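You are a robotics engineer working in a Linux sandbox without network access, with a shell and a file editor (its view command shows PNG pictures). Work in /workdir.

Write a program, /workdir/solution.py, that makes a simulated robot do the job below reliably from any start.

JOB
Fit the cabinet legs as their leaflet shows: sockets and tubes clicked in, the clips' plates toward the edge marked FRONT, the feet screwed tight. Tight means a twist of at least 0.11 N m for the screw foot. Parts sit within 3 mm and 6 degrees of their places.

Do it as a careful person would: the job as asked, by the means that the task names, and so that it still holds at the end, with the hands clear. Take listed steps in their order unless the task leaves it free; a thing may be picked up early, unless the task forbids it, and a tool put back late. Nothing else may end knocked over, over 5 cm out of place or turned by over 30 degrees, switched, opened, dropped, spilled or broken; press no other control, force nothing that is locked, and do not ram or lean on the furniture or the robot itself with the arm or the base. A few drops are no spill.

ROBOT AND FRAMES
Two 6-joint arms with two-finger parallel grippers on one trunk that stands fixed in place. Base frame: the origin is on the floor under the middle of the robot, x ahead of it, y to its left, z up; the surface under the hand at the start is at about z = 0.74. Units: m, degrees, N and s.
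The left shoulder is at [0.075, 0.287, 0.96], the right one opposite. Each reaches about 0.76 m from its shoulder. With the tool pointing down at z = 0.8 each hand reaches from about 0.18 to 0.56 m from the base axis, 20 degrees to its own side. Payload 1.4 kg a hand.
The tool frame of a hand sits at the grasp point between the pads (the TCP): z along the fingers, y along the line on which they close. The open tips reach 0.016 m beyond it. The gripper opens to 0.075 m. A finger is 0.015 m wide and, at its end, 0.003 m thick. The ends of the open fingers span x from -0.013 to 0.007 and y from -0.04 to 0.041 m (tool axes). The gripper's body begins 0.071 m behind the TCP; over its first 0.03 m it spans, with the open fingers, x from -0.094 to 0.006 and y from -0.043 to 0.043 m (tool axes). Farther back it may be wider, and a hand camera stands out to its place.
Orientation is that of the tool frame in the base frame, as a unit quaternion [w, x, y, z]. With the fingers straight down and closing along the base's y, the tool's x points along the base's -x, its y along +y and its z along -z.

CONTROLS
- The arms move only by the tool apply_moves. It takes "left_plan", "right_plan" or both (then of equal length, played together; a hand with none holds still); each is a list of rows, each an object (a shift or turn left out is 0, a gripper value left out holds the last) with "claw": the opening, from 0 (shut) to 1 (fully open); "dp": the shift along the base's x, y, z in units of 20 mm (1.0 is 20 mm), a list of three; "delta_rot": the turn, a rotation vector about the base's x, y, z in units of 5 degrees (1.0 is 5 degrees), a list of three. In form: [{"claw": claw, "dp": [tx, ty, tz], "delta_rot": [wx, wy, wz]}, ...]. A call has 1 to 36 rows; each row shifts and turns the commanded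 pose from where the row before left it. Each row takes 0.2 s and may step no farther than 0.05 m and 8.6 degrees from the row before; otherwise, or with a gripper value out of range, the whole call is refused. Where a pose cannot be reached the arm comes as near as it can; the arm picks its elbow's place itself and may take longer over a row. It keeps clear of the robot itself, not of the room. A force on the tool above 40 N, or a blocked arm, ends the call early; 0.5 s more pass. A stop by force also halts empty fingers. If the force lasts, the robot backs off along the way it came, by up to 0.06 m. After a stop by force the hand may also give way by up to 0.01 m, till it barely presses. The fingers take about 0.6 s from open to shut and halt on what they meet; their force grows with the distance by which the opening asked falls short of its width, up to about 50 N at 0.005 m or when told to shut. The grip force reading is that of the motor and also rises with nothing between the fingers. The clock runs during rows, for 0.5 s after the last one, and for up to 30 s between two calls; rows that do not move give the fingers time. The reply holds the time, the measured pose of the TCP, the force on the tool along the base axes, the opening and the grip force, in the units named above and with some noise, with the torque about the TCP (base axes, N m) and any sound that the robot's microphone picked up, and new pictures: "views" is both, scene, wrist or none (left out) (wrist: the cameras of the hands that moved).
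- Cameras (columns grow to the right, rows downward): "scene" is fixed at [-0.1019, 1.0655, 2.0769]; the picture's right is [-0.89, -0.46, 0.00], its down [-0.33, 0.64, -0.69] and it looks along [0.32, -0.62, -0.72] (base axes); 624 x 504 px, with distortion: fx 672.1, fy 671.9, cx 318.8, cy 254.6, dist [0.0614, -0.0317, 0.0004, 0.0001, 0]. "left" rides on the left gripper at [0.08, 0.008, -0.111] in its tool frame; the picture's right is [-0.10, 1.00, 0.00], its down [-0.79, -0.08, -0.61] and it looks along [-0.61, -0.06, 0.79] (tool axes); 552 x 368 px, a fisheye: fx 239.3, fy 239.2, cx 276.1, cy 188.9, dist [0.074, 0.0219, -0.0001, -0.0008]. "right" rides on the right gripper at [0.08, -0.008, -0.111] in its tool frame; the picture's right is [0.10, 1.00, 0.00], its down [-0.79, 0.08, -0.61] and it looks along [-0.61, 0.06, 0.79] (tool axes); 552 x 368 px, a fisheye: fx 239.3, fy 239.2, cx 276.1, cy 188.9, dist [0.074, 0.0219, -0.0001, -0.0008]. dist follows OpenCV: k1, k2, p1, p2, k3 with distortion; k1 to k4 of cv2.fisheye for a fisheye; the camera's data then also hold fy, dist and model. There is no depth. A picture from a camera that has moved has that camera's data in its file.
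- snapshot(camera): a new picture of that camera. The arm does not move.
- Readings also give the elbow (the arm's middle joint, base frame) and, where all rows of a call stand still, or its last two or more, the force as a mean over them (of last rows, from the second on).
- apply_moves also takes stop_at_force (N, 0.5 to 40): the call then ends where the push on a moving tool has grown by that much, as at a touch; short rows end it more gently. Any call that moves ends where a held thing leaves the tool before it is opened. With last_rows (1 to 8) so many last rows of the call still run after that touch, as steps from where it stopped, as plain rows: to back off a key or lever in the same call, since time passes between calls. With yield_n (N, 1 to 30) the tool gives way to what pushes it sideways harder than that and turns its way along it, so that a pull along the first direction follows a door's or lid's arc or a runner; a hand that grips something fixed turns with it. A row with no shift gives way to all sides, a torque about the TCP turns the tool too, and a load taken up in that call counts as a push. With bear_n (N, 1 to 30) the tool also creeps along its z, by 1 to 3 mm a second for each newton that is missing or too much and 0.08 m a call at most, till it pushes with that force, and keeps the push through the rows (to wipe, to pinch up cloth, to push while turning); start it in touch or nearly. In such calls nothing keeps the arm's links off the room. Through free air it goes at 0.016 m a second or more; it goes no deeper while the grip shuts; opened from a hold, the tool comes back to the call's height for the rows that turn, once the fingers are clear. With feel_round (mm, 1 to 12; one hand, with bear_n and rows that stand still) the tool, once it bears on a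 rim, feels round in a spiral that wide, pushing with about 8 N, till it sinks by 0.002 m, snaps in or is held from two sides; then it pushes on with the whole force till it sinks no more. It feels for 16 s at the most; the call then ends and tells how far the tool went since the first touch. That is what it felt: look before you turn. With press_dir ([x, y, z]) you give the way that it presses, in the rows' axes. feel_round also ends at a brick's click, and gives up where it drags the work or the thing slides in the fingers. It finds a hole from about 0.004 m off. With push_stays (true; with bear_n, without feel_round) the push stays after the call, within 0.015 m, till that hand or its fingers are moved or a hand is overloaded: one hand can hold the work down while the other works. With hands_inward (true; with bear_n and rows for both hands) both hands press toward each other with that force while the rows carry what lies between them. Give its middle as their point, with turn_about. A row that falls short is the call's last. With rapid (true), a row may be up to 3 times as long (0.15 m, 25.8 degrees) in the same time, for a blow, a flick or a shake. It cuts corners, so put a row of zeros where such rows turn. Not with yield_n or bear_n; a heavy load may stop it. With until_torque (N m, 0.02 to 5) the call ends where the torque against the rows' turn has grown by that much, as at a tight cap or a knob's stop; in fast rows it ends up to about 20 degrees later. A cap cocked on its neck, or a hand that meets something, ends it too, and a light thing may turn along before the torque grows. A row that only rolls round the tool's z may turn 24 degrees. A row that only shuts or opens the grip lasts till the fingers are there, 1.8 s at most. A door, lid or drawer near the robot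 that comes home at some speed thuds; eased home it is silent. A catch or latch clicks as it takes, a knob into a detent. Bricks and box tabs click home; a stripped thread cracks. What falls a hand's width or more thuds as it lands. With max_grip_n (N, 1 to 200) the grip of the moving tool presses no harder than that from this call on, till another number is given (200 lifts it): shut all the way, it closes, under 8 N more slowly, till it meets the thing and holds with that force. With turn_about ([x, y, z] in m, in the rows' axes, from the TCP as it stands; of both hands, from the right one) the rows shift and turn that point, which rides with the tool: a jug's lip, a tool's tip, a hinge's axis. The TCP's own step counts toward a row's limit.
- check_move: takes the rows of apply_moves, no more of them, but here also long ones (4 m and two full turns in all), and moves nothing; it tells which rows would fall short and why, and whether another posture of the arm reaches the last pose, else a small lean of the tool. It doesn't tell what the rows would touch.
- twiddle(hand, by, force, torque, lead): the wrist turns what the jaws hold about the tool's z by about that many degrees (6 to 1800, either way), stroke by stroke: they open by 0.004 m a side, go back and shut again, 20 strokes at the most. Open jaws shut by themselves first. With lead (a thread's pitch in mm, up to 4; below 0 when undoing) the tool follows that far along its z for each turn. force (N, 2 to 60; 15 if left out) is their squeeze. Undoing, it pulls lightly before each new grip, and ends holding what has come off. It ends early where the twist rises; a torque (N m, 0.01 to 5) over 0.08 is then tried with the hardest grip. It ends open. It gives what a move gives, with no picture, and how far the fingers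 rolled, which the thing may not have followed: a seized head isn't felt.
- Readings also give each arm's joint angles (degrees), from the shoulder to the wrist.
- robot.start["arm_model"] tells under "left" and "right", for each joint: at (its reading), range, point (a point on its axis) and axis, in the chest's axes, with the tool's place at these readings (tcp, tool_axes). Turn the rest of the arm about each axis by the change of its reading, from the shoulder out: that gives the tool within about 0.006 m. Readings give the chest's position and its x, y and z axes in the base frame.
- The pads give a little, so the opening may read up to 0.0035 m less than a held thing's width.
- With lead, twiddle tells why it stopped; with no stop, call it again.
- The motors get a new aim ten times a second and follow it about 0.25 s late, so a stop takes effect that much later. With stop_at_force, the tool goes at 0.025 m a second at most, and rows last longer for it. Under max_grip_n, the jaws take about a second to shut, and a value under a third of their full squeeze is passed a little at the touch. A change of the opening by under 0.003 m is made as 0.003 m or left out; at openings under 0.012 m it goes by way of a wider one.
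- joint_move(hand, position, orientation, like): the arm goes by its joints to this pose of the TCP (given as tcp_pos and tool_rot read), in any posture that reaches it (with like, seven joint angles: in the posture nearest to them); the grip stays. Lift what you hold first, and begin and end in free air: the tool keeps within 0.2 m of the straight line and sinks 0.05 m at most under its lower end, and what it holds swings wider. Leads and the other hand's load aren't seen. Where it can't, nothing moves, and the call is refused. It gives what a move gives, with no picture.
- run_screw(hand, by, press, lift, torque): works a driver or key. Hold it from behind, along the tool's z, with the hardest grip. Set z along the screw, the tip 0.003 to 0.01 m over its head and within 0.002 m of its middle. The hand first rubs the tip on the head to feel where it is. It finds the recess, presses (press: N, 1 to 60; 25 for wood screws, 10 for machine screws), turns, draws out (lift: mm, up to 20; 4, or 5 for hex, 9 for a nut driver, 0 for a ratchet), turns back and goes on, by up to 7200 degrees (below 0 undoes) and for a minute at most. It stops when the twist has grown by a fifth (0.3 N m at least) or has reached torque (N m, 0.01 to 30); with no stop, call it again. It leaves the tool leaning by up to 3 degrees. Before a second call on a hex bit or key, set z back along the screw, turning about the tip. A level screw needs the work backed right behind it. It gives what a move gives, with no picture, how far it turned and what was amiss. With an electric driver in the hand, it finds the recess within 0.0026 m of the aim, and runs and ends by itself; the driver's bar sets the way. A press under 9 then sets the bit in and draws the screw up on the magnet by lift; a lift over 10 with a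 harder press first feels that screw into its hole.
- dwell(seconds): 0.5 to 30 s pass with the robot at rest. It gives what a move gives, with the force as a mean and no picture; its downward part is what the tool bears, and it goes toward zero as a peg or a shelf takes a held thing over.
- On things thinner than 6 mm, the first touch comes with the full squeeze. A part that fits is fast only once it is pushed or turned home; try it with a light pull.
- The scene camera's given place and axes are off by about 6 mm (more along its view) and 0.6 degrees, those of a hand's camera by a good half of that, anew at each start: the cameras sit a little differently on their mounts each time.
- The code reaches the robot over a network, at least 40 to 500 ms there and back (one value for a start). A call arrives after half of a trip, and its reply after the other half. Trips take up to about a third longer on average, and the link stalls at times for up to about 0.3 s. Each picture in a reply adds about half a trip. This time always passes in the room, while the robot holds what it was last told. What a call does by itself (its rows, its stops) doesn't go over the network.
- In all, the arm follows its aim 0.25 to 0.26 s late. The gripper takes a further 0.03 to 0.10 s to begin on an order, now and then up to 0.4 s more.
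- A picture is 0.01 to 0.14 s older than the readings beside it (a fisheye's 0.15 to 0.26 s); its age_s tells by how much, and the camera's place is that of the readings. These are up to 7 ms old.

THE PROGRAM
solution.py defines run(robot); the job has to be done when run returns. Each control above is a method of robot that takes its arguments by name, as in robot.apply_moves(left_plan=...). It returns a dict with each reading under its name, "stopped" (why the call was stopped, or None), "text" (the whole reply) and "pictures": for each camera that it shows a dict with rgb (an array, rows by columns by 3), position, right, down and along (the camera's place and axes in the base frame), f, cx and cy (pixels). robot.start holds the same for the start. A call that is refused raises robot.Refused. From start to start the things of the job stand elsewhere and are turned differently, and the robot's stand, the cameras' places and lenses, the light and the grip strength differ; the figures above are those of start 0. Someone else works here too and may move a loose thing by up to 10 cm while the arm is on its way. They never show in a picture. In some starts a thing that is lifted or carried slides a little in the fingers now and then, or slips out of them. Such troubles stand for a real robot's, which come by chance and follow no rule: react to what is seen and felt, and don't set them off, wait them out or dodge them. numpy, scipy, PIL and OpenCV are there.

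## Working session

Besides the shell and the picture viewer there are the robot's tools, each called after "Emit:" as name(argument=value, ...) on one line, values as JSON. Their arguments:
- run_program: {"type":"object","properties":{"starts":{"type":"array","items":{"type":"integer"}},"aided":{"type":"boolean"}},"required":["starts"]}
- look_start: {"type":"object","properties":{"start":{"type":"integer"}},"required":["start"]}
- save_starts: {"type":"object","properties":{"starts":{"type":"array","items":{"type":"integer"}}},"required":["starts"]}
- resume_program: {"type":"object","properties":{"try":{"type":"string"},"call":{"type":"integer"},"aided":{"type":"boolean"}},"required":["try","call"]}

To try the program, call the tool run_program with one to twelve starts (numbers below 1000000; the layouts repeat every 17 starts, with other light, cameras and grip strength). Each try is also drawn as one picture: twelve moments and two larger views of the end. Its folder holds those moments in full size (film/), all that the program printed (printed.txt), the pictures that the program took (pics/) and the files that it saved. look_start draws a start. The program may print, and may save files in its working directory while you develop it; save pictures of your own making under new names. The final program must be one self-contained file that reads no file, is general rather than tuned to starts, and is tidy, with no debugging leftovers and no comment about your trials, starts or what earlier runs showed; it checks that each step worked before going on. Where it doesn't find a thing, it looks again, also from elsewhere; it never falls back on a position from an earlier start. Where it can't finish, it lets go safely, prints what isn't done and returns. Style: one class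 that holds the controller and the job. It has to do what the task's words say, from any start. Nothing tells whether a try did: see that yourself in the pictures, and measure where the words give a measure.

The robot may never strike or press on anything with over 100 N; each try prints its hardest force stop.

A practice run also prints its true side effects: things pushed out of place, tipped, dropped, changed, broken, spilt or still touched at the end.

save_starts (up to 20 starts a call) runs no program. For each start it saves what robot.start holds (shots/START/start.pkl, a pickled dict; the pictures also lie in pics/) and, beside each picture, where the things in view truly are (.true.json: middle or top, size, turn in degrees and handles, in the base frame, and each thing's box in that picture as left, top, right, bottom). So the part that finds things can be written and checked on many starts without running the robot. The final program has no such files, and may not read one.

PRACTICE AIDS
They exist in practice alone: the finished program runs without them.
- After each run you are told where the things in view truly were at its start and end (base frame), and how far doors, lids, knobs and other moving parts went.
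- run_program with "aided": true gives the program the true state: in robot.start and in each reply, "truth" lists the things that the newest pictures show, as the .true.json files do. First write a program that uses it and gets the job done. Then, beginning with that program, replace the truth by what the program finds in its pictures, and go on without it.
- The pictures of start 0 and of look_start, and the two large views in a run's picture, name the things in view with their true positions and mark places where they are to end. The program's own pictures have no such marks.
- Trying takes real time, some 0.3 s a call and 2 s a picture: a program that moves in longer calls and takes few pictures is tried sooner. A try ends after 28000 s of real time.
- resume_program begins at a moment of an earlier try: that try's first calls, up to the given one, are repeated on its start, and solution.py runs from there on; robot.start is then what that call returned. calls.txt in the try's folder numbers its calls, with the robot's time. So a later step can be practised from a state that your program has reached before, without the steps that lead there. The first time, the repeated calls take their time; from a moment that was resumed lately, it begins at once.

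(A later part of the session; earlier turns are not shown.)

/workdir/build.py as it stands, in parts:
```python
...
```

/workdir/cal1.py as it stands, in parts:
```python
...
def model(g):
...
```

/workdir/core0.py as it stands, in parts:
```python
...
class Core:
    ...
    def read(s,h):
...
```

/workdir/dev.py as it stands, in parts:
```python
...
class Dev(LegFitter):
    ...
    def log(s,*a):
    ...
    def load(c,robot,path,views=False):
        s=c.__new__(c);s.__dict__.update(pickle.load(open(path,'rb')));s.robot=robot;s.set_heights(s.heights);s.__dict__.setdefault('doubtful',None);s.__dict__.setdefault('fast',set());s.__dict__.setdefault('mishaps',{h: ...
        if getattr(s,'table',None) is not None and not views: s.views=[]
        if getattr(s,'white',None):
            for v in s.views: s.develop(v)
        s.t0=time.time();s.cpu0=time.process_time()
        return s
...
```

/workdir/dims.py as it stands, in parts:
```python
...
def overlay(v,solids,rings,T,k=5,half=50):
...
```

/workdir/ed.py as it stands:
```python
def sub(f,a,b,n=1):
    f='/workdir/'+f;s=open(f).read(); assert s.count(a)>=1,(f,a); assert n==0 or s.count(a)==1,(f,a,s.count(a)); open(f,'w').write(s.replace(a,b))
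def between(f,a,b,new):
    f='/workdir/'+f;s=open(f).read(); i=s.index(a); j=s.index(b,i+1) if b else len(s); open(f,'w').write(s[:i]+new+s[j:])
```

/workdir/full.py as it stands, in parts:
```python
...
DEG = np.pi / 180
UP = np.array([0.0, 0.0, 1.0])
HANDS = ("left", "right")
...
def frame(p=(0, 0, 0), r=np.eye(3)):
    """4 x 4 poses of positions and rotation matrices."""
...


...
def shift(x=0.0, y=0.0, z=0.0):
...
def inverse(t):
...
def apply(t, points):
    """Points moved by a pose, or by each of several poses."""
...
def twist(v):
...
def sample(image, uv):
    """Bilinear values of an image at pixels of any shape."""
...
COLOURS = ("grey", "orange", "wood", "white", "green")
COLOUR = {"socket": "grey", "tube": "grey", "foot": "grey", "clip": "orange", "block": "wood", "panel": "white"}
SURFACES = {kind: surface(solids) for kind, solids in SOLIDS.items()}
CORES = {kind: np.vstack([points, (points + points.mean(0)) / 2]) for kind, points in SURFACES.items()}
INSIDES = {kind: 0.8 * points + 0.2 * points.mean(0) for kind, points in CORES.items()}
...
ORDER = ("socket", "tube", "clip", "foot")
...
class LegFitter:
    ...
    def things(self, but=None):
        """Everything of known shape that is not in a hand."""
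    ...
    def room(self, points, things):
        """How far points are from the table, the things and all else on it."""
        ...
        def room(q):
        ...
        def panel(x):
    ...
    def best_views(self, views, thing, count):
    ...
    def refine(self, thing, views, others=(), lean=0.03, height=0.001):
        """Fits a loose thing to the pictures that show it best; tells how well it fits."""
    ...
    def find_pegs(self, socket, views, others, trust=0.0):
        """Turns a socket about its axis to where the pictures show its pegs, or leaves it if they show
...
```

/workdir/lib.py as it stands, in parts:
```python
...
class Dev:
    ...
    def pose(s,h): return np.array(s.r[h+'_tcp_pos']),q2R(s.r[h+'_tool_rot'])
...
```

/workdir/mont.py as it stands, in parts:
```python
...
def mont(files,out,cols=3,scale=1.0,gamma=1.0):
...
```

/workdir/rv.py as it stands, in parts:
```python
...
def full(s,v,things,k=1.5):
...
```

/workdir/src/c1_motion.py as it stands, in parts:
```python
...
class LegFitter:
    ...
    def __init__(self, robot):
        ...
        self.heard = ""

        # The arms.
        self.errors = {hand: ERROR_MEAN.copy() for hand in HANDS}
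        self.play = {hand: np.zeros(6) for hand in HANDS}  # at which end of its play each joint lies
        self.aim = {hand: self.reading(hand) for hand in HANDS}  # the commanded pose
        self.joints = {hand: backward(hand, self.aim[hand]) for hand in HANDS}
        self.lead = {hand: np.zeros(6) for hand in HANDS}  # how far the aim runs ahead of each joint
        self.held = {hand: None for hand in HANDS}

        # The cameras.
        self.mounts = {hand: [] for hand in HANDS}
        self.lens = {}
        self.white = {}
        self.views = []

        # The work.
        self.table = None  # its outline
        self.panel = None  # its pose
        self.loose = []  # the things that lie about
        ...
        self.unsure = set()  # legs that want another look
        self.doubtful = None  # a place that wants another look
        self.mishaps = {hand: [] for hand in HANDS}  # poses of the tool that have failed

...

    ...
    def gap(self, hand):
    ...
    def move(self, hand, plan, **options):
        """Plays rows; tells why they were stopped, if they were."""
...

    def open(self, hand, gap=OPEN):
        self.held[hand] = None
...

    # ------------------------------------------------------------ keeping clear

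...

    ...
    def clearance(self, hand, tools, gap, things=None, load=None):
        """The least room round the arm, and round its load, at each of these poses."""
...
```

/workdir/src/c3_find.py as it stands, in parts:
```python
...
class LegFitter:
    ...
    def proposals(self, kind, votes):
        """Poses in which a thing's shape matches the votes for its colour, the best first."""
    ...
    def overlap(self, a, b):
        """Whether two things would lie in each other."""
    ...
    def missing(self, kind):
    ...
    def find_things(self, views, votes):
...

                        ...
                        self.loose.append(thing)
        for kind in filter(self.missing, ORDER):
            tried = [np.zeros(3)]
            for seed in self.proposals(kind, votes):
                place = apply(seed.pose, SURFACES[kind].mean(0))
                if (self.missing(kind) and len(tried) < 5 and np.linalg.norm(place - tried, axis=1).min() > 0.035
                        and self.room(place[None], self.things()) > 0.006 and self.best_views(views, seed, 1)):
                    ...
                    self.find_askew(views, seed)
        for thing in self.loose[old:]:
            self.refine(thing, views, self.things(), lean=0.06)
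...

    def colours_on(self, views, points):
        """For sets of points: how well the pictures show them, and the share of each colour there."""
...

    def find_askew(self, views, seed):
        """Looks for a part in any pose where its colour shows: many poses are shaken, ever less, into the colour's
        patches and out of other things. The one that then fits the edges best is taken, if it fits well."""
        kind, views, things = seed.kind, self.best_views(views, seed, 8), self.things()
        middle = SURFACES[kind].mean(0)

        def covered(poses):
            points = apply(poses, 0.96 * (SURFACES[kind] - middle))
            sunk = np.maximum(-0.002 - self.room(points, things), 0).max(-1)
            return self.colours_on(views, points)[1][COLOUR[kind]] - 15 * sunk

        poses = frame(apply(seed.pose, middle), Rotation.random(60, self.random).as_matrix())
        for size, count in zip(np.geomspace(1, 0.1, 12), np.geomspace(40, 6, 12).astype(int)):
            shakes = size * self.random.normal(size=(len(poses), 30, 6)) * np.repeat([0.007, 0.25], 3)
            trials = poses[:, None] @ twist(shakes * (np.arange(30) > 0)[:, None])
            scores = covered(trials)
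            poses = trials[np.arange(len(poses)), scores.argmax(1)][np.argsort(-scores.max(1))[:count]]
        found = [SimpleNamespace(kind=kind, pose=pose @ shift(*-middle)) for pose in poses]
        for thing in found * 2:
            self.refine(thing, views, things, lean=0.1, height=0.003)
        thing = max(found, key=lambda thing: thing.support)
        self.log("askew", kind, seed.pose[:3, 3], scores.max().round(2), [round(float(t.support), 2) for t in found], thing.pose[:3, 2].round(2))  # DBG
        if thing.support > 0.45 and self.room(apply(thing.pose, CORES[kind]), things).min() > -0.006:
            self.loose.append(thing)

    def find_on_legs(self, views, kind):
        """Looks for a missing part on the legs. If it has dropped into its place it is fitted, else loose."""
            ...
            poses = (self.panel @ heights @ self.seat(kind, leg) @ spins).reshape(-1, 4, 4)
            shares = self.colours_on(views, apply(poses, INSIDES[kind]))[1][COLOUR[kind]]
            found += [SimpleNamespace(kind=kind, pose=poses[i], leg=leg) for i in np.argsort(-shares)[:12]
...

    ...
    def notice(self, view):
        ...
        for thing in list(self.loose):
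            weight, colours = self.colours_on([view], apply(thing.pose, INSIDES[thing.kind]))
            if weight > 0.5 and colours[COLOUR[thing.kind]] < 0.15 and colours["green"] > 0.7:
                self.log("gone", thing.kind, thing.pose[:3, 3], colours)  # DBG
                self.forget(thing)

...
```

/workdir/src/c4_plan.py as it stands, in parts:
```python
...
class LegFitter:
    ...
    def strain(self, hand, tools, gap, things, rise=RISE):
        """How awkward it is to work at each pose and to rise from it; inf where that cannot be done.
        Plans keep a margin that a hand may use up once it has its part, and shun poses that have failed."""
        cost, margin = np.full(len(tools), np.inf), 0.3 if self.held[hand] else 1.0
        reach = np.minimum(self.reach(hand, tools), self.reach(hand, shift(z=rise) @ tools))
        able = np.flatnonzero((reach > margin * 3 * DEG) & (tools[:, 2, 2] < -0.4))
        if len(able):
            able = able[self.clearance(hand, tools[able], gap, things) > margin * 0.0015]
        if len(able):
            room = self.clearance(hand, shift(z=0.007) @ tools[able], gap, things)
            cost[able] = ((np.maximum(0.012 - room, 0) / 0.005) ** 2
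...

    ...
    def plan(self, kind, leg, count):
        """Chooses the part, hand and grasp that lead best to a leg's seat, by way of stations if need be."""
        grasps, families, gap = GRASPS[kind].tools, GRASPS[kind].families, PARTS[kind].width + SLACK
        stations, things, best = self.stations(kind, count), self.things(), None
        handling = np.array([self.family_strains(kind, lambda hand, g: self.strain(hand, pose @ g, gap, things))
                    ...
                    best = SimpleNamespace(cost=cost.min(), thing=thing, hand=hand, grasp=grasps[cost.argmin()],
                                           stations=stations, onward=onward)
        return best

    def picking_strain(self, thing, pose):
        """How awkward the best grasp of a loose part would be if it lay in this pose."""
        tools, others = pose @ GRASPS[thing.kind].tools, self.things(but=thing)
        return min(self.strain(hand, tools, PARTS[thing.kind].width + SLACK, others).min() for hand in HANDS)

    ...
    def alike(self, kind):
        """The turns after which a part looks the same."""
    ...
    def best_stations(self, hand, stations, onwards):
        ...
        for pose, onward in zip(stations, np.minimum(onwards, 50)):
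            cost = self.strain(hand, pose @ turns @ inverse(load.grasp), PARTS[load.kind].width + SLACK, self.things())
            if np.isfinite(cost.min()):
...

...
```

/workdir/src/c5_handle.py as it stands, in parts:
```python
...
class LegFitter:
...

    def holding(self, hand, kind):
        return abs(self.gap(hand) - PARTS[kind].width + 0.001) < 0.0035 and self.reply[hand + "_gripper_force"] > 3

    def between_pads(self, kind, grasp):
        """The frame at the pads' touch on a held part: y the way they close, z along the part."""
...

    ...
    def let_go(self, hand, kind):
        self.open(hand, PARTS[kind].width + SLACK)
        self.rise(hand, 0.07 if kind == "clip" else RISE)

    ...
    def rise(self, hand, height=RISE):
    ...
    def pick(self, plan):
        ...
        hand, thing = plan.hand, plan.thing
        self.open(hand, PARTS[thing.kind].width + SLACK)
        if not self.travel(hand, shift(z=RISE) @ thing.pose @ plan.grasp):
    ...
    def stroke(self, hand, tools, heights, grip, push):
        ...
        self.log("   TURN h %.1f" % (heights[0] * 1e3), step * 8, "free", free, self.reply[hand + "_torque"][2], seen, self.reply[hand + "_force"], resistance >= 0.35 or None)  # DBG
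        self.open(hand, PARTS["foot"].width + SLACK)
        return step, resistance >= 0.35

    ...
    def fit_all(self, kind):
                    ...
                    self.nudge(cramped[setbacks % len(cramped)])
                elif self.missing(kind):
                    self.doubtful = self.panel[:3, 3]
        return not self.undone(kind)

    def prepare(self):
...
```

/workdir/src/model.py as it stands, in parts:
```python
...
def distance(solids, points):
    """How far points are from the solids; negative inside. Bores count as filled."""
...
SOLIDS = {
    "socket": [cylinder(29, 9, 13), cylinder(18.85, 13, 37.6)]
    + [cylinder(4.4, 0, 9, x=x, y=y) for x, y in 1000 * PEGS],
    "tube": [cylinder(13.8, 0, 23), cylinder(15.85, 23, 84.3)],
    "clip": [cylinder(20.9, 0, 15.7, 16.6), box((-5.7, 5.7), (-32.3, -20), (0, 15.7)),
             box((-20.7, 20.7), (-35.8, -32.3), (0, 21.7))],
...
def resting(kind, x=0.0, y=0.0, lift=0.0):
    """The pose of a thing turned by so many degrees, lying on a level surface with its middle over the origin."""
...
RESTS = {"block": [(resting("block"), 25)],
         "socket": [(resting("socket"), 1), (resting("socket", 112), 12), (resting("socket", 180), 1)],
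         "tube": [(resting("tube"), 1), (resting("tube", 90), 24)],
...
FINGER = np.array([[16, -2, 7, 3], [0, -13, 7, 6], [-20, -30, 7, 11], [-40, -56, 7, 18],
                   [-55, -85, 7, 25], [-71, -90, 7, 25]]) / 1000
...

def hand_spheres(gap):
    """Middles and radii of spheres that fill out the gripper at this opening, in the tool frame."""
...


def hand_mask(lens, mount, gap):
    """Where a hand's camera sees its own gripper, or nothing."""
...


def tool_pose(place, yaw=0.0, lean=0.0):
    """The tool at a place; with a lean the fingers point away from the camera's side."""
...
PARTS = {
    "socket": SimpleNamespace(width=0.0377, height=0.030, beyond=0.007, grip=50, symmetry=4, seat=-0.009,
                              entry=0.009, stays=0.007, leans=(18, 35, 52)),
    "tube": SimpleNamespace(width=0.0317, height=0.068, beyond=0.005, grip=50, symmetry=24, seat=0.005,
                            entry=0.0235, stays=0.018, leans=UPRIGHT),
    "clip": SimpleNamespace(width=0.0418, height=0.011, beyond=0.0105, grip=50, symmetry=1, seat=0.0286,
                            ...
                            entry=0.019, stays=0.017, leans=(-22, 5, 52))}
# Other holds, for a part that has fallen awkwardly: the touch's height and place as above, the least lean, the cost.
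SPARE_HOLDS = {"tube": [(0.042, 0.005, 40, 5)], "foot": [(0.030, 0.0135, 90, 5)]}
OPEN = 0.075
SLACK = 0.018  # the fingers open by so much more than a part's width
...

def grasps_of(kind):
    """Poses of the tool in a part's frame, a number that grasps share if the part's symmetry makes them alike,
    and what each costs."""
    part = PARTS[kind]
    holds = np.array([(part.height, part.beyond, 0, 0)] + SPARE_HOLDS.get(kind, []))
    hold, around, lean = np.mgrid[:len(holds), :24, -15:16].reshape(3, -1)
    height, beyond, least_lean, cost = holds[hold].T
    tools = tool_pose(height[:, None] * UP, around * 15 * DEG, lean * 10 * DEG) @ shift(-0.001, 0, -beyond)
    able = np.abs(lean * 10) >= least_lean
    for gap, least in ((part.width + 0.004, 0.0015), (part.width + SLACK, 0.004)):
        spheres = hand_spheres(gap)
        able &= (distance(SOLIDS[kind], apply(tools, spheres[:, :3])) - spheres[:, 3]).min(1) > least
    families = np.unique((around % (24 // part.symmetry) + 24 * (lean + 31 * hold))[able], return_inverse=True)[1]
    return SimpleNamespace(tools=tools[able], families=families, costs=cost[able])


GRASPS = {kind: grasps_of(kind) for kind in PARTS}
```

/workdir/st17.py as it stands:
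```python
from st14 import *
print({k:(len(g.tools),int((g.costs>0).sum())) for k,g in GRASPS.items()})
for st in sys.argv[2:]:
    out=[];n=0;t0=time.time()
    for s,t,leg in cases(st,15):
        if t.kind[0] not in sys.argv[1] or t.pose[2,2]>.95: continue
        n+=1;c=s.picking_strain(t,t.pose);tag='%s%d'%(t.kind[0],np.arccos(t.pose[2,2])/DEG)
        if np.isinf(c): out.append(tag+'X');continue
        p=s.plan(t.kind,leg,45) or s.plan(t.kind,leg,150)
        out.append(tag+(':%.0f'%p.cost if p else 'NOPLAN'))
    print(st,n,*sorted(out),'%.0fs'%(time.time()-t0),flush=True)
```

View /workdir/pics/m.png

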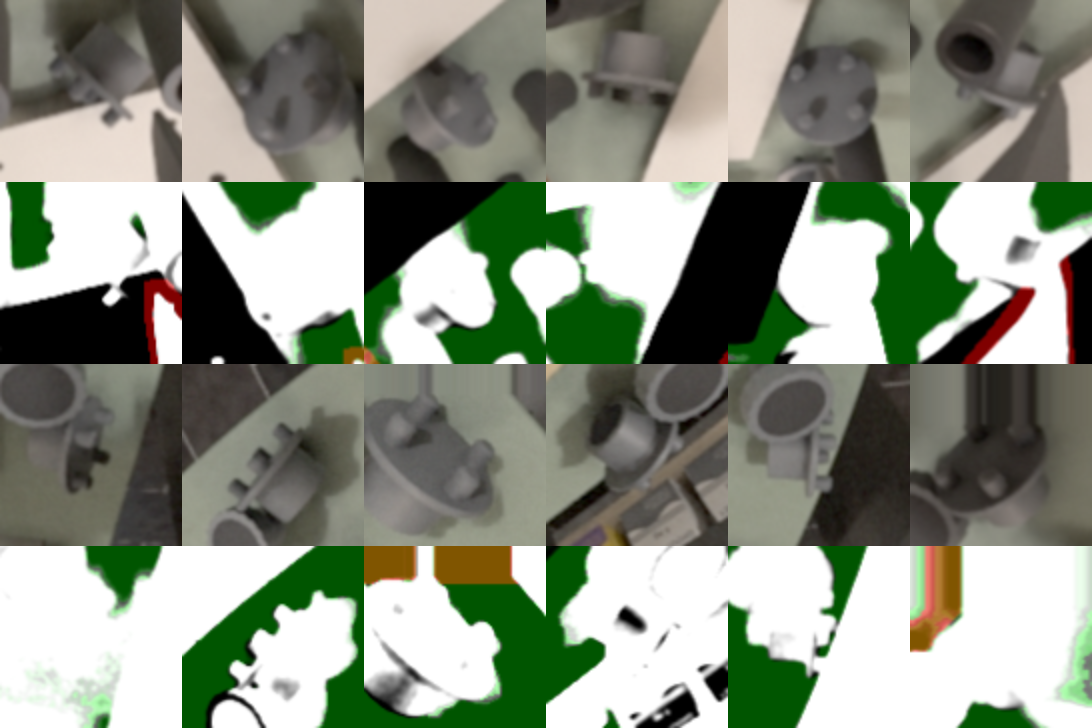

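```bash
cd /workdir && python3 - <<'EOF'
from ed import *
between('src/c3_find.py',"    def colours_on(self","    def find_askew",'''    def showing(self, views, kind, points):
        """For sets of points, by how much the pictures show a kind's colour there rather than the table's,
        from -1 to 1; less where they show the points badly."""
        total, weight = 0, 0.1
        for view in views:
            worth, pixels = self.worth(view, points)
            colours = sample(view.masks[..., [COLOURS.index(COLOUR[kind]), -1]], pixels) / 255
            total, weight = total + (worth * (colours[..., 0] - colours[..., 1])).mean(-1), weight + worth.mean(-1)
        return total / weight

''')
sub('src/c3_find.py',"return self.colours_on(views, points)[1][COLOUR[kind]] - 15 * sunk","return self.showing(views, kind, points) - 20 * sunk")
sub('src/c3_find.py',"shares = self.colours_on(views, apply(poses, INSIDES[kind]))[1][COLOUR[kind]]","shares = self.showing(views, kind, apply(poses, INSIDES[kind]))")
between('src/c3_find.py',"            weight, colours = self.colours_on([view]","                self.log(\"gone\"",'''            worth, pixels = self.worth(view, apply(thing.pose, INSIDES[thing.kind]))
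            colours = dict(zip(COLOURS, worth / 255 @ sample(view.masks, pixels) / (worth.sum() + 1e-6)))
            if worth.mean() > 0.5 and colours[COLOUR[thing.kind]] < 0.15 and colours["green"] > 0.7:
''')
between('src/c3_find.py',"        for kind in filter(self.missing, ORDER):\n            tried","        for thing in self.loose[old:]",'''        for kind in filter(self.missing, ORDER):
            for seed in self.patches(views, kind, votes)[:4]:
                if self.missing(kind):
                    self.find_askew(views, seed)
''')
sub('src/c3_find.py',"    def find_askew(self",'''    def patches(self, views, kind, votes):
        """Rough poses of a part where its colour shows and nothing is known to be, the plainest first."""
        seeds, places = self.proposals(kind, votes), [np.zeros(3)]
        for seed in seeds:
            seed.score = self.showing(views, kind, apply(seed.pose, INSIDES[kind]))
        seeds = sorted((seed for seed in seeds if seed.score > 0.3), key=lambda seed: -seed.score)
        for seed in list(seeds):
            place = apply(seed.pose, SURFACES[kind].mean(0))
            if np.linalg.norm(place - places, axis=1).min() > 0.03 and self.room(place[None], self.things()) > 0.006:
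                places.append(place)
                yield seed

    def find_askew(self''')
sub('src/c3_find.py',"        for seed in list(seeds):\n            place","        for seed in seeds:\n            place")
sub('src/c3_find.py',"self.patches(views, kind, votes)[:4]:","itertools.islice(self.patches(views, kind, votes), 4):")
EOF
python3 build.py; python3 st19.py 043 81 153 168; python3 st19.py 043 81 353 368;python3 st19.py 043 81 353 390; python3 st19.py 043 74 262 277; python3 st19.py 043 74 193 230 tube;  python3 st19.py 043 74 94 109 foot
```

```text
6 [([0.417, 0.209, 0.765], 112, -68.0), ([0.539, -0.302, 0.757], 59, -72.0)]
#227 645s askew socket [0.41   0.225  0.7776] 0.88 [0.51, 0.51, 0.5, 0.22, 0.23, 0.43] [ 0.85  0.39 -0.36]
5s [('socket', np.float64(0.52), 110, array([0.398, 0.22 , 0.771]))]
6 [([0.417, 0.209, 0.765], 112, -68.0), ([0.252, -0.295, 0.764], 113, -86.0), ([0.539, -0.302, 0.757], 59, -72.0)]
#428 1203s askew socket [ 0.2809 -0.2902  0.7718] 0.89 [0.24, 0.26, 0.19, 0.21, 0.18, 0.29] [ 0.91  0.14 -0.38]
#428 1203s askew socket [0.56  0.235 0.74 ] 0.66 [0.04, 0.01, 0.01, 0.08, 0.06, 0.01] [ 0.87 -0.25 -0.42]
#428 1203s askew socket [0.5082 0.06   0.7718] 0.82 [0.11, 0.09, 0.09, 0.1, 0.11, 0.12] [-0.95 -0.06  0.31]
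#428 1203s askew socket [0.5032 0.135  0.7718] 0.75 [0.09, 0.1, 0.1, 0.08, 0.06, 0.07] [-0.97 -0.09  0.24]
6s []
16 [([0.417, 0.209, 0.765], 112, -68.0), ([0.252, -0.295, 0.764], 113, -86.0), ([0.539, -0.302, 0.757], 59, -72.0)]
#428 1203s askew socket [ 0.2809 -0.2902  0.7718] 0.86 [0.46, 0.15, 0.18, 0.18, 0.26, 0.18] [ 0.91  0.19 -0.38]
7s [('socket', np.float64(0.69), 110, array([0.397, 0.22 , 0.771])), ('socket', np.float64(0.46), 112, array([ 0.254, -0.288,  0.771]))]
6 [([0.324, 0.198, 0.756], 90, -115.0), ([0.341, -0.252, 0.766], 40, -112.0), ([0.355, -0.441, 0.757], 59, -82.0), ([0.419, 0.148, 0.759], 180, -95.0), ([0.307, 0.255, 0.756], 90, 168.0)]
#338 958s askew socket [ 0.34  -0.245  0.74 ] 0.88 [0.6, 0.6, 0.6, 0.6, 0.6, 0.6] [-0.23 -0.6   0.77]
4s [('socket', np.float64(0.6), 39, array([ 0.344, -0.238,  0.751]))]
16 [([0.324, 0.198, 0.756], 90, -115.0), ([0.355, -0.441, 0.757], 59, -82.0), ([0.419, 0.148, 0.759], 180, -95.0), ([0.307, 0.255, 0.756], 90, 168.0)]
0s []
6 [([0.355, -0.441, 0.757], 59, -82.0), ([0.307, 0.255, 0.756], 90, 168.0)]
#109 336s askew foot [ 0.1283 -0.385   0.7638] 0.91 [0.17, 0.14, 0.14, 0.23, 0.18, 0.23] [-0.53 -0.24  0.81]
#109 336s askew foot [ 0.3867 -0.44    0.7638] 0.74 [0.15, 0.17, 0.18, 0.25, 0.22, 0.24] [-0.92  0.07  0.38]
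#109 336s askew foot [ 0.16  -0.145  0.747] 0.88 [0.24, 0.28, 0.3, 0.35, 0.36, 0.19] [-0.39  0.11  0.92]
#109 336s askew foot [ 0.165 -0.175  0.747] 0.94 [0.31, 0.35, 0.37, 0.23, 0.28, 0.23] [ 0.79 -0.01 -0.61]
5s []
```

```bash
cd /workdir && python3 - <<'EOF'
from ed import *
import re
between('src/model.py',"def hand_spheres(gap):","def hand_mask",'''def gripper_spheres():
    """Spheres that fill out the shut gripper, in the tool frame: middle, radius and the way it moves on opening."""
    spheres = []
    for z in np.array([16, 8, 0, -10, -20, -30, -40, -47, -55, -71]) / 1000:
        low, high, thick = (np.interp(-z, -FINGER[:, 0], FINGER[:, k]) for k in (1, 2, 3))
        section = [(x, y, 0) for x in (low, high) for y in (0, thick)]
        section += [(x, thick / 2, thick / 2) for x in np.linspace(
            low + thick / 2, high - thick / 2, int((high - low) / max(thick, 0.008)) + 1)]
        spheres += [(x, side * y, z, radius, side) for x, y, radius in section for side in (-1, 1)]
    spheres += [(x, y, -0.088, 0.019, 0) for x in np.linspace(-0.08, -0.008, 4) for y in np.linspace(-0.034, 0.034, 4)]
    spheres += [(-0.044, 0, z, 0.038, 0) for z in (-0.125, -0.166)]
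    spheres += [(x, 0, -0.135, 0.014, 0) for x in (0, 0.03, 0.055)] + [(0.085, 0, -0.122, 0.024, 0)]
    return np.array(spheres)


GRIPPER = gripper_spheres()


def hand_spheres(tools, gaps):
    """The middles of these spheres at the tool's poses and openings, and their radii."""
    spread = np.multiply.outer(np.minimum(gaps, OPEN) / 2, np.outer(GRIPPER[:, 4], [0, 1, 0]))
    return apply(tools, GRIPPER[:, :3] + spread), GRIPPER[:, 3]


''')
between('src/model.py',"# Other holds, for a part","OPEN = 0.075",'''# Other holds, for a part that has fallen awkwardly: width, height and place as above, the least lean, and the cost.
SPARE_HOLDS = {"socket": [(0.058, 0.011, 0.005, 110, 5)], "tube": [(0.0317, 0.042, 0.005, 40, 5)],
               "foot": [(0.0477, 0.030, 0.0135, 90, 5)]}
''')
between('src/model.py',"def grasps_of(kind):","GRASPS = {",'''def grasps_of(kind):
    """Poses of the tool in a part's frame, the widths between the pads, what each grasp costs, and a number that
    grasps share if the part's symmetry makes them alike."""
    part = PARTS[kind]
    holds = np.array([(part.width, part.height, part.beyond, 0, 0)] + SPARE_HOLDS.get(kind, []))
    hold, around, lean = np.mgrid[:len(holds), :24, -15:16].reshape(3, -1)
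    width, height, beyond, least_lean, cost = holds[hold].T
    tools = tool_pose(height[:, None] * UP, around * 15 * DEG, lean * 10 * DEG) @ shift(-0.001, 0, -beyond)
    able = np.abs(lean * 10) >= least_lean
    for slack, least in ((0.004, 0.0015), (SLACK, 0.004)):
        points, radii = hand_spheres(tools, width + slack)
        able &= (distance(SOLIDS[kind], points) - radii).min(1) > least
    families = np.unique((around % (24 // part.symmetry) + 24 * (lean + 31 * hold))[able], return_inverse=True)[1]
    return SimpleNamespace(tools=tools[able], widths=width[able], costs=cost[able], families=families)


''')
sub('src/model.py','(resting("socket", 112), 12), (resting("socket", 180), 1)]','(resting("socket", 112), 24), (resting("socket", 180), 1)]')
sub('src/c1_motion.py','''        spheres = hand_spheres(gap)
        points, radii = apply(tools, spheres[:, :3]), spheres[:, 3]
''','''        points, radii = hand_spheres(tools, gap)
''')
between('src/c1_motion.py',"    def open(self","    # ------------------------------------------------------------ keeping clear",'''    def open(self, hand, width=OPEN):
        """Opens the fingers to go round a part of this width."""
        self.held[hand], self.width[hand] = None, width
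        for _ in range(3):
            if not self.move(hand, [{"claw": min((width + SLACK) / OPEN, 1.0)}]):
                break

''')
sub('src/c1_motion.py',"        self.held = {hand: None for hand in HANDS}\n","        self.width = {hand: OPEN for hand in HANDS}  # of the part that the fingers were last opened for\n        self.held = {hand: None for hand in HANDS}\n")
# plan
sub('src/c4_plan.py',"        cost, margin = np.full(len(tools), np.inf), 0.3 if self.held[hand] else 1.0\n","        cost, margin, gap = np.full(len(tools), np.inf), 0.3 if self.held[hand] else 1.0, np.resize(gap, len(tools))\n")
sub('src/c4_plan.py',"self.clearance(hand, tools[able], gap, things)","self.clearance(hand, tools[able], gap[able], things)")
sub('src/c4_plan.py',"@ tools[able], gap, things)","@ tools[able], gap[able], things)")
sub('src/c4_plan.py',"GRASPS[kind].families, PARTS[kind].width + SLACK\n","GRASPS[kind].families, GRASPS[kind].widths + SLACK\n")
sub('src/c4_plan.py',"                                           stations=stations, onward=onward)","                                           width=GRASPS[kind].widths[cost.argmin()], stations=stations, onward=onward)")
sub('src/c4_plan.py','''        tools, others = pose @ GRASPS[thing.kind].tools, self.things(but=thing)
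        return min(self.strain(hand, tools, PARTS[thing.kind].width + SLACK, others).min() for hand in HANDS)''','''        grasps, others = GRASPS[thing.kind], self.things(but=thing)
        return min(self.strain(hand, pose @ grasps.tools, grasps.widths + SLACK, others).min() for hand in HANDS)''')
sub('src/c4_plan.py',"inverse(load.grasp), PARTS[load.kind].width + SLACK, self.things())","inverse(load.grasp), self.width[hand] + SLACK, self.things())")
# handle
between('src/c5_handle.py',"    def holding(self","    def between_pads",'''    def holding(self, hand):
        return abs(self.gap(hand) - self.width[hand] + 0.001) < 0.0035 and self.reply[hand + "_gripper_force"] > 3

''')
s=open('src/c5_handle.py').read()
s=re.sub(r'self\.holding\(hand, [^()]*\)','self.holding(hand)',s)
s=s.replace('''        self.open(hand, PARTS[kind].width + SLACK)
        self.rise(hand, 0.07''','''        self.open(hand, self.width[hand])
        self.rise(hand, 0.07''').replace('self.open(hand, PARTS[thing.kind].width + SLACK)','self.open(hand, plan.width)').replace('self.open(hand, PARTS[kind].width + SLACK)','self.open(hand, PARTS[kind].width)').replace('self.open(hand, PARTS["foot"].width + SLACK)','self.open(hand, PARTS["foot"].width)')
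open('src/c5_handle.py','w').write(s)
sub('src/c3_find.py',"            if np.linalg.norm(place - places, axis=1).min() > 0.03 and self.room(place[None], self.things()) > 0.006:\n","""            if (place[0] > 0.18 and np.linalg.norm(place - places, axis=1).min() > 0.03
                    and self.room(place[None], self.things()) > 0.006):
""")
sub('dev.py',"s.__dict__.setdefault('fast',set());","s.__dict__.setdefault('fast',set());s.__dict__.setdefault('width',{h:OPEN for h in HANDS});")
EOF
python3 build.py; grep -n "self.open(\|holding(\|hand_spheres" src/*.py | cut -c1-150; (python3 st17.py s 34 35 36 37 38 39 > a.txt &  python3 st17.py s 40 41 43 44 45 49 > b.txt; wait); cat a.txt b.txt; python3 st19.py 043 81 153 168; python3 st19.py 043 81 353 368;python3 st19.py 043 81 353 390
```

```text
src/c1_motion.py:203:        points, radii = hand_spheres(tools, gap)
src/c5_handle.py:8:    def holding(self, hand):
src/c5_handle.py:24:        if self.holding(hand):
src/c5_handle.py:29:        self.open(hand, self.width[hand])
src/c5_handle.py:59:        if self.held[hand] and not self.holding(hand):
src/c5_handle.py:64:            self.open(hand)
src/c5_handle.py:88:        self.open(hand, plan.width)
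src/c5_handle.py:351:        self.open(hand, PARTS[kind].width)
src/c5_handle.py:387:        if len(ahead) and self.holding(hand):
src/c5_handle.py:391:        while step + 1 < len(tools) and resistance < 0.35 and self.holding(hand):
src/c5_handle.py:398:        self.open(hand, PARTS["foot"].width)
src/c5_handle.py:433:            self.press(hand, self.tool(hand), PUSHES[:-1] if self.holding(hand) else ())
src/c5_handle.py:561:                self.open(hand)
src/model.py:109:def hand_spheres(tools, gaps):
src/model.py:196:        points, radii = hand_spheres(tools, width + slack)
{'socket': (696, 240), 'tube': (1320, 576), 'clip': (244, 0), 'foot': (1080, 336)}
34 11 s111:10 s111:18 s111:5 s111:8 s111:9 s111X s179:14 s179:14 s179:14 s179:14 s179:14 42s
35 8 s111:5 s111:5 s111:5 s179:14 s179:14 s179:14 s179:14 s179:19 34s
36 9 s111:14 s111:5 s111:6 s111:6 s111X s179:14 s179:14 s179:14 s179:16 50s
37 11 s111:15 s111:5 s111:5 s111:5 s111:5 s179:14 s179:14 s179:14 s179:14 s179:14 s179:14 48s
38 10 s111:18 s111:5 s111:5 s111:5 s111:6 s179:14 s179:14 s179:14 s179:14 s179:16 38s
39 9 s111:6 s111:6 s111:9 s179:14 s179:14 s179:14 s179:14 s179:14 s179X 31s
{'socket': (696, 240), 'tube': (1320, 576), 'clip': (244, 0), 'foot': (1080, 336)}
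40 11 s111:14 s111:5 s111:6 s111:6 s179:14 s179:14 s179:14 s179:14 s179:14 s179:14 s179:14 48s
41 10 s111:14 s111:14 s111:5 s111:5 s111:7 s111X s179:14 s179:15 s179:18 s179X 31s
43 10 s111:19 s111:5 s111:7 s111:9 s179:13 s179:14 s179:14 s179:14 s179:17 s179NOPLAN 41s
44 11 s111:5 s111:6 s111X s179:14 s179:14 s179:14 s179:14 s179:14 s179:14 s179:16 s179X 46s
45 10 s111:16 s111:5 s111:5 s111:5 s111:9 s179:14 s179:14 s179:14 s179:14 s179:15 45s
49 8 s111:5 s111:6 s111:9 s179:14 s179:14 s179:14 s179:14 s179:15 36s
6 [([0.417, 0.209, 0.765], 112, -68.0), ([0.539, -0.302, 0.757], 59, -72.0)]
#227 645s askew socket [0.41   0.225  0.7776] 0.88 [0.51, 0.51, 0.5, 0.22, 0.23, 0.43] [ 0.85  0.39 -0.36]
5s [('socket', np.float64(0.52), 110, array([0.398, 0.22 , 0.771]))]
6 [([0.417, 0.209, 0.765], 112, -68.0), ([0.252, -0.295, 0.764], 113, -86.0), ([0.539, -0.302, 0.757], 59, -72.0)]
#428 1203s askew socket [ 0.2809 -0.2902  0.7718] 0.89 [0.24, 0.26, 0.19, 0.21, 0.18, 0.29] [ 0.91  0.14 -0.38]
#428 1203s askew socket [0.56  0.235 0.74 ] 0.66 [0.04, 0.01, 0.01, 0.08, 0.06, 0.01] [ 0.87 -0.25 -0.42]
#428 1203s askew socket [0.5082 0.06   0.7718] 0.82 [0.11, 0.09, 0.09, 0.1, 0.11, 0.12] [-0.95 -0.06  0.31]
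#428 1203s askew socket [0.5032 0.135  0.7718] 0.75 [0.09, 0.1, 0.1, 0.08, 0.06, 0.07] [-0.97 -0.09  0.24]
6s []
16 [([0.417, 0.209, 0.765], 112, -68.0), ([0.252, -0.295, 0.764], 113, -86.0), ([0.539, -0.302, 0.757], 59, -72.0)]
#428 1203s askew socket [0.3936 0.217  0.7718] 0.91 [0.38, 0.31, 0.33, 0.26, 0.27, 0.27] [ 0.79 -0.59 -0.17]
#428 1203s askew socket [0.43   0.2618 0.7718] 0.92 [0.37, 0.39, 0.39, 0.41, 0.39, 0.36] [ 0.61 -0.77 -0.2 ]
#428 1203s askew socket [ 0.2809 -0.2902  0.7718] 0.88 [0.19, 0.19, 0.18, 0.27, 0.19, 0.17] [ 0.82  0.38 -0.43]
#428 1203s askew socket [0.4109 0.3352 0.7718] 0.89 [0.18, 0.18, 0.18, 0.11, 0.19, 0.15] [-0.22  0.95  0.21]
9s []
```

```bash
cd /workdir && cat > st21.py <<'EOF'
from rv import *
s=load('043','81');m=Dev.load(None,sorted(glob.glob(s.dir+'/st/0428*'))[0]);m.lens=s.lens
A=[t for t in m.loose if t.kind=='socket' and abs(t.pose[2,2])<.9][0];m.loose=[t for t in m.loose if t is not A]
B=[t for t in Dev.load(None,sorted(glob.glob(s.dir+'/st/0710*'))[0]).loose if t.kind=='socket' and abs(t.pose[2,2])<.9][0]
print([(t.kind[0],t.pose[:3,3].round(3)) for t in m.loose]);ims=[]
for a,b,T in((153,168,A),(353,390,A),(353,368,B),(353,390,B)):
    V=[view(s,r.call) for r in s.rec if a<r.call<=b];t=SimpleNamespace(kind='socket',pose=T.pose)
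    print(a,b,[round(m.refine(t,V,m.things()),2) for _ in range(2)]);m.find_pegs(t,V,m.things());W=m.best_views(V,t,8);mid=SURFACES['socket'].mean(0)
    P=apply(t.pose,mid+.96*(SURFACES['socket']-mid));print(len(W),'showing',m.showing(W,'socket',P),'room',m.room(P,m.things()).min(),[round(float(m.worth(v,P)[0].mean()),2) for v in W])
    ims+=[m.overlay(v,[t],half=45,k=2,pegs=True,others=m.things()) for v in (W*3)[:6]]
mont.mont(ims,'/workdir/pics/m.png',6)
EOF
python3 st21.py
```

```text
[('b', array([ 0.412, -0.264,  0.74 ])), ('t', array([0.452, 0.259, 0.741])), ('t', array([0.565, 0.152, 0.74 ])), ('t', array([0.364, 0.279, 0.741])), ('t', array([0.413, 0.353, 0.741])), ('f', array([ 0.671, -0.272,  0.739])), ('f', array([ 0.376, -0.411,  0.739])), ('c', array([0.271, 0.282, 0.741])), ('c', array([0.294, 0.364, 0.741])), ('f', array([ 0.544, -0.287,  0.747])), ('f', array([ 0.294, -0.33 ,  0.74 ]))]
153 168 [np.float64(0.51), np.float64(0.51)]
6 showing 0.8668957207360856 room 3.3656846089025194e-06 [1.0, 1.0, 0.99, 0.97, 0.91, 0.9]
353 390 [np.float64(0.7), np.float64(0.71)]
4 showing 0.8538760793592218 room -0.0006576587935493983 [0.91, 0.29, 0.17, 0.13]
353 368 [np.float64(0.45), np.float64(0.46)]
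6 showing 0.7993836654315394 room 0.001198526432744873 [0.96, 0.85, 0.54, 0.47, 0.47, 0.29]
353 390 [np.float64(0.46), np.float64(0.47)]
8 showing 0.8433293765906438 room 0.001017690134705207 [1.0, 0.93, 0.95, 0.85, 0.86, 0.77, 0.54, 0.47]
```

View /workdir/pics/m.png

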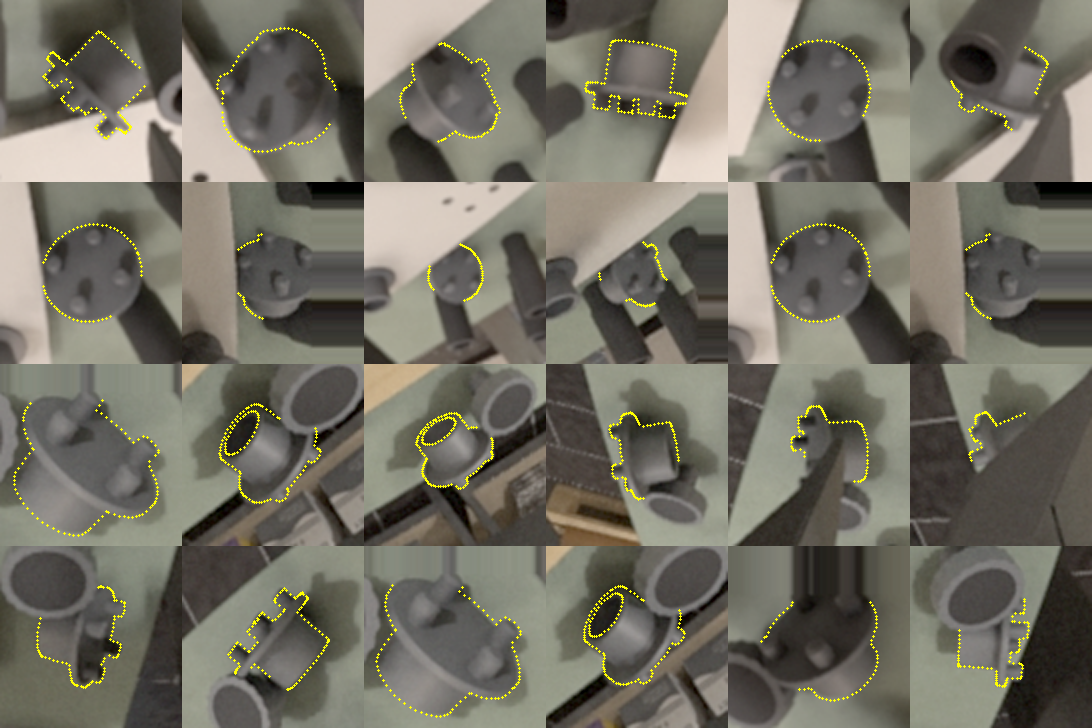

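```bash
cd /workdir && python3 - <<'EOF'
from ed import *
between('src/c3_find.py',"    def find_askew(self","    def find_on_legs",'''    def find_askew(self, views, seed):
        """The pose, however askew, in which a part best fits the pictures near a rough one: many poses are shaken,
        ever less, into its colour's patches and out of other things, and then on to the edges."""
        kind, views, things = seed.kind, self.best_views(views, seed, 8), self.things()
        middle = frame(SURFACES[kind].mean(0))

        def shaken(poses, size, count):
            shakes = size * self.random.normal(size=(len(poses), count, 6)) * np.repeat([0.007, 0.25], 3)
            return poses[:, None] @ middle @ twist(shakes * (np.arange(count) > 0)[:, None]) @ inverse(middle)

        poses = seed.pose @ middle @ frame(r=Rotation.random(60, self.random).as_matrix()) @ inverse(middle)
        for size, count in zip(np.geomspace(1, 0.15, 10), np.geomspace(40, 8, 10).astype(int)):
            trials = shaken(poses, size, 30)
            points = apply(trials, 0.96 * SURFACES[kind] + 0.04 * middle[:3, 3])
            scores = self.showing(views, kind, points) - 20 * np.maximum(-0.002 - self.room(points, things), 0).max(-1)
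            poses = trials[np.arange(len(poses)), scores.argmax(1)][np.argsort(-scores.max(1))[:count]]
        for size in (0.6, 0.4, 0.2, 0):
            found = [SimpleNamespace(kind=kind, pose=pose) for pose in poses]
            best = max(found, key=lambda thing: self.refine(thing, views, things, lean=0.1, height=0.003))
            poses = shaken(best.pose[None], size, 8)[0]
        best.support *= min(len(views) / 5, 1) * (self.room(apply(best.pose, CORES[kind]), things).min() > -0.006)
        self.log("askew", kind, seed.pose[:3, 3], scores.max().round(2), len(views), round(best.support, 2), best.pose[:3, 2].round(2))  # DBG
        return best

''')
between('src/c3_find.py',"        for kind in filter(self.missing, ORDER):\n            for seed","        for thing in self.loose[old:]",'''        self.suspects = []
        for kind in filter(self.missing, ORDER):
            self.suspects += [self.find_askew(views, seed)
                              for seed in itertools.islice(self.patches(views, kind, votes), 4)]
        self.suspects.sort(key=lambda thing: -thing.support)
        for thing in self.suspects:
            if thing.support > 0.42 and self.missing(thing.kind) and not any(
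                    self.overlap(thing, other) for other in self.loose[old:]):
                self.loose.append(thing)
''')
sub('src/c1_motion.py',"        self.doubtful = None  # a place","        self.suspects = []  # what may be missing parts, the likeliest first\n        self.doubtful = None  # a place")
sub('src/c5_handle.py','''                elif self.missing(kind):
                    self.doubtful = self.panel[:3, 3]
''','''                elif self.missing(kind):
                    places = [thing.pose for thing in self.suspects if thing.kind == kind] + [self.panel]
                    self.doubtful = places[self.random.geometric(0.6) % len(places) - 1][:3, 3]
''')
sub('src/c5_handle.py',"places[self.random.geometric(0.6) % len(places) - 1]","places[(self.random.geometric(0.6) - 1) % len(places)]")
sub('dev.py',"s.__dict__.setdefault('fast',set());","s.__dict__.setdefault('fast',set());s.__dict__.setdefault('suspects',[]);")
EOF
python3 build.py;  (python3 st19.py 043 81 153 168; python3 st19.py 043 81 353 368; python3 st19.py 043 74 262 277) > a.txt & (python3 st19.py 043 81 353 390; python3 st19.py 043 74 94 109 foot;  python3 st19.py 043 81 819 835 tube) > b.txt; wait; cat a.txt b.txt
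```

```text
6 [([0.417, 0.209, 0.765], 112, -68.0), ([0.539, -0.302, 0.757], 59, -72.0)]
#227 645s askew socket [0.41   0.225  0.7776] 0.87 6 0.53 [ 0.85  0.39 -0.36]
#227 645s askew socket [0.1886 0.277  0.7718] 0.95 3 0.18 [-0.54 -0.03  0.84]
#227 645s askew socket [0.4691 0.4302 0.7718] 0.93 4 0.14 [ 0.8  -0.47 -0.39]
#227 645s askew socket [0.3367 0.4233 0.7718] 0.94 4 0.17 [0.05 0.98 0.2 ]
10s [('socket', np.float64(0.52), 110, array([0.398, 0.22 , 0.771]))]
6 [([0.417, 0.209, 0.765], 112, -68.0), ([0.252, -0.295, 0.764], 113, -86.0), ([0.539, -0.302, 0.757], 59, -72.0)]
#428 1203s askew socket [ 0.2809 -0.2902  0.7718] 0.88 6 0.23 [ 0.98 -0.11  0.18]
#428 1203s askew socket [0.56  0.235 0.74 ] 0.65 1 0.02 [-0.83 -0.46 -0.31]
#428 1203s askew socket [0.5082 0.06   0.7718] 0.81 2 0.05 [-0.97 -0.06  0.23]
#428 1203s askew socket [0.5032 0.135  0.7718] 0.73 1 0.0 [-0.99  0.    0.15]
8s []
6 [([0.324, 0.198, 0.756], 90, -115.0), ([0.341, -0.252, 0.766], 40, -112.0), ([0.355, -0.441, 0.757], 59, -82.0), ([0.419, 0.148, 0.759], 180, -95.0), ([0.307, 0.255, 0.756], 90, 168.0)]
#338 958s askew socket [ 0.34  -0.245  0.74 ] 0.88 6 0.6 [-0.23 -0.6   0.77]
#338 958s askew socket [ 0.2814 -0.062   0.7718] 0.71 1 0.0 [0.92 0.22 0.32]
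#338 958s askew socket [ 0.255  -0.025   0.7776] 0.69 1 0.0 [0.92 0.25 0.31]
7s [('socket', np.float64(0.6), 39, array([ 0.344, -0.238,  0.751]))]
16 [([0.417, 0.209, 0.765], 112, -68.0), ([0.252, -0.295, 0.764], 113, -86.0), ([0.539, -0.302, 0.757], 59, -72.0)]
#428 1203s askew socket [0.3936 0.217  0.7718] 0.91 4 0.34 [ 0.75 -0.66 -0.05]
#428 1203s askew socket [0.43   0.2618 0.7718] 0.92 3 0.26 [ 0.87 -0.33 -0.37]
#428 1203s askew socket [ 0.2809 -0.2902  0.7718] 0.86 8 0.3 [ 0.89  0.29 -0.36]
#428 1203s askew socket [0.4109 0.3352 0.7718] 0.89 1 0.0 [-0.25  0.95  0.2 ]
11s []
6 [([0.355, -0.441, 0.757], 59, -82.0), ([0.307, 0.255, 0.756], 90, 168.0)]
#109 336s askew foot [ 0.3867 -0.44    0.7638] 0.74 6 0.28 [-0.99 -0.11 -0.05]
#109 336s askew foot [ 0.26   -0.025   0.7768] 0.7 3 0.0 [-0.86 -0.22 -0.46]
#109 336s askew foot [ 0.38   -0.285   0.7768] 0.79 6 0.0 [-0. -0.  1.]
#109 336s askew foot [ 0.845 -0.51   0.74 ] 0.76 1 0.03 [-0.65  0.02 -0.76]
6s []
6 [([0.417, -0.149, 0.774], 90, -163.0), ([0.539, -0.302, 0.757], 59, -72.0)]
0s []
```

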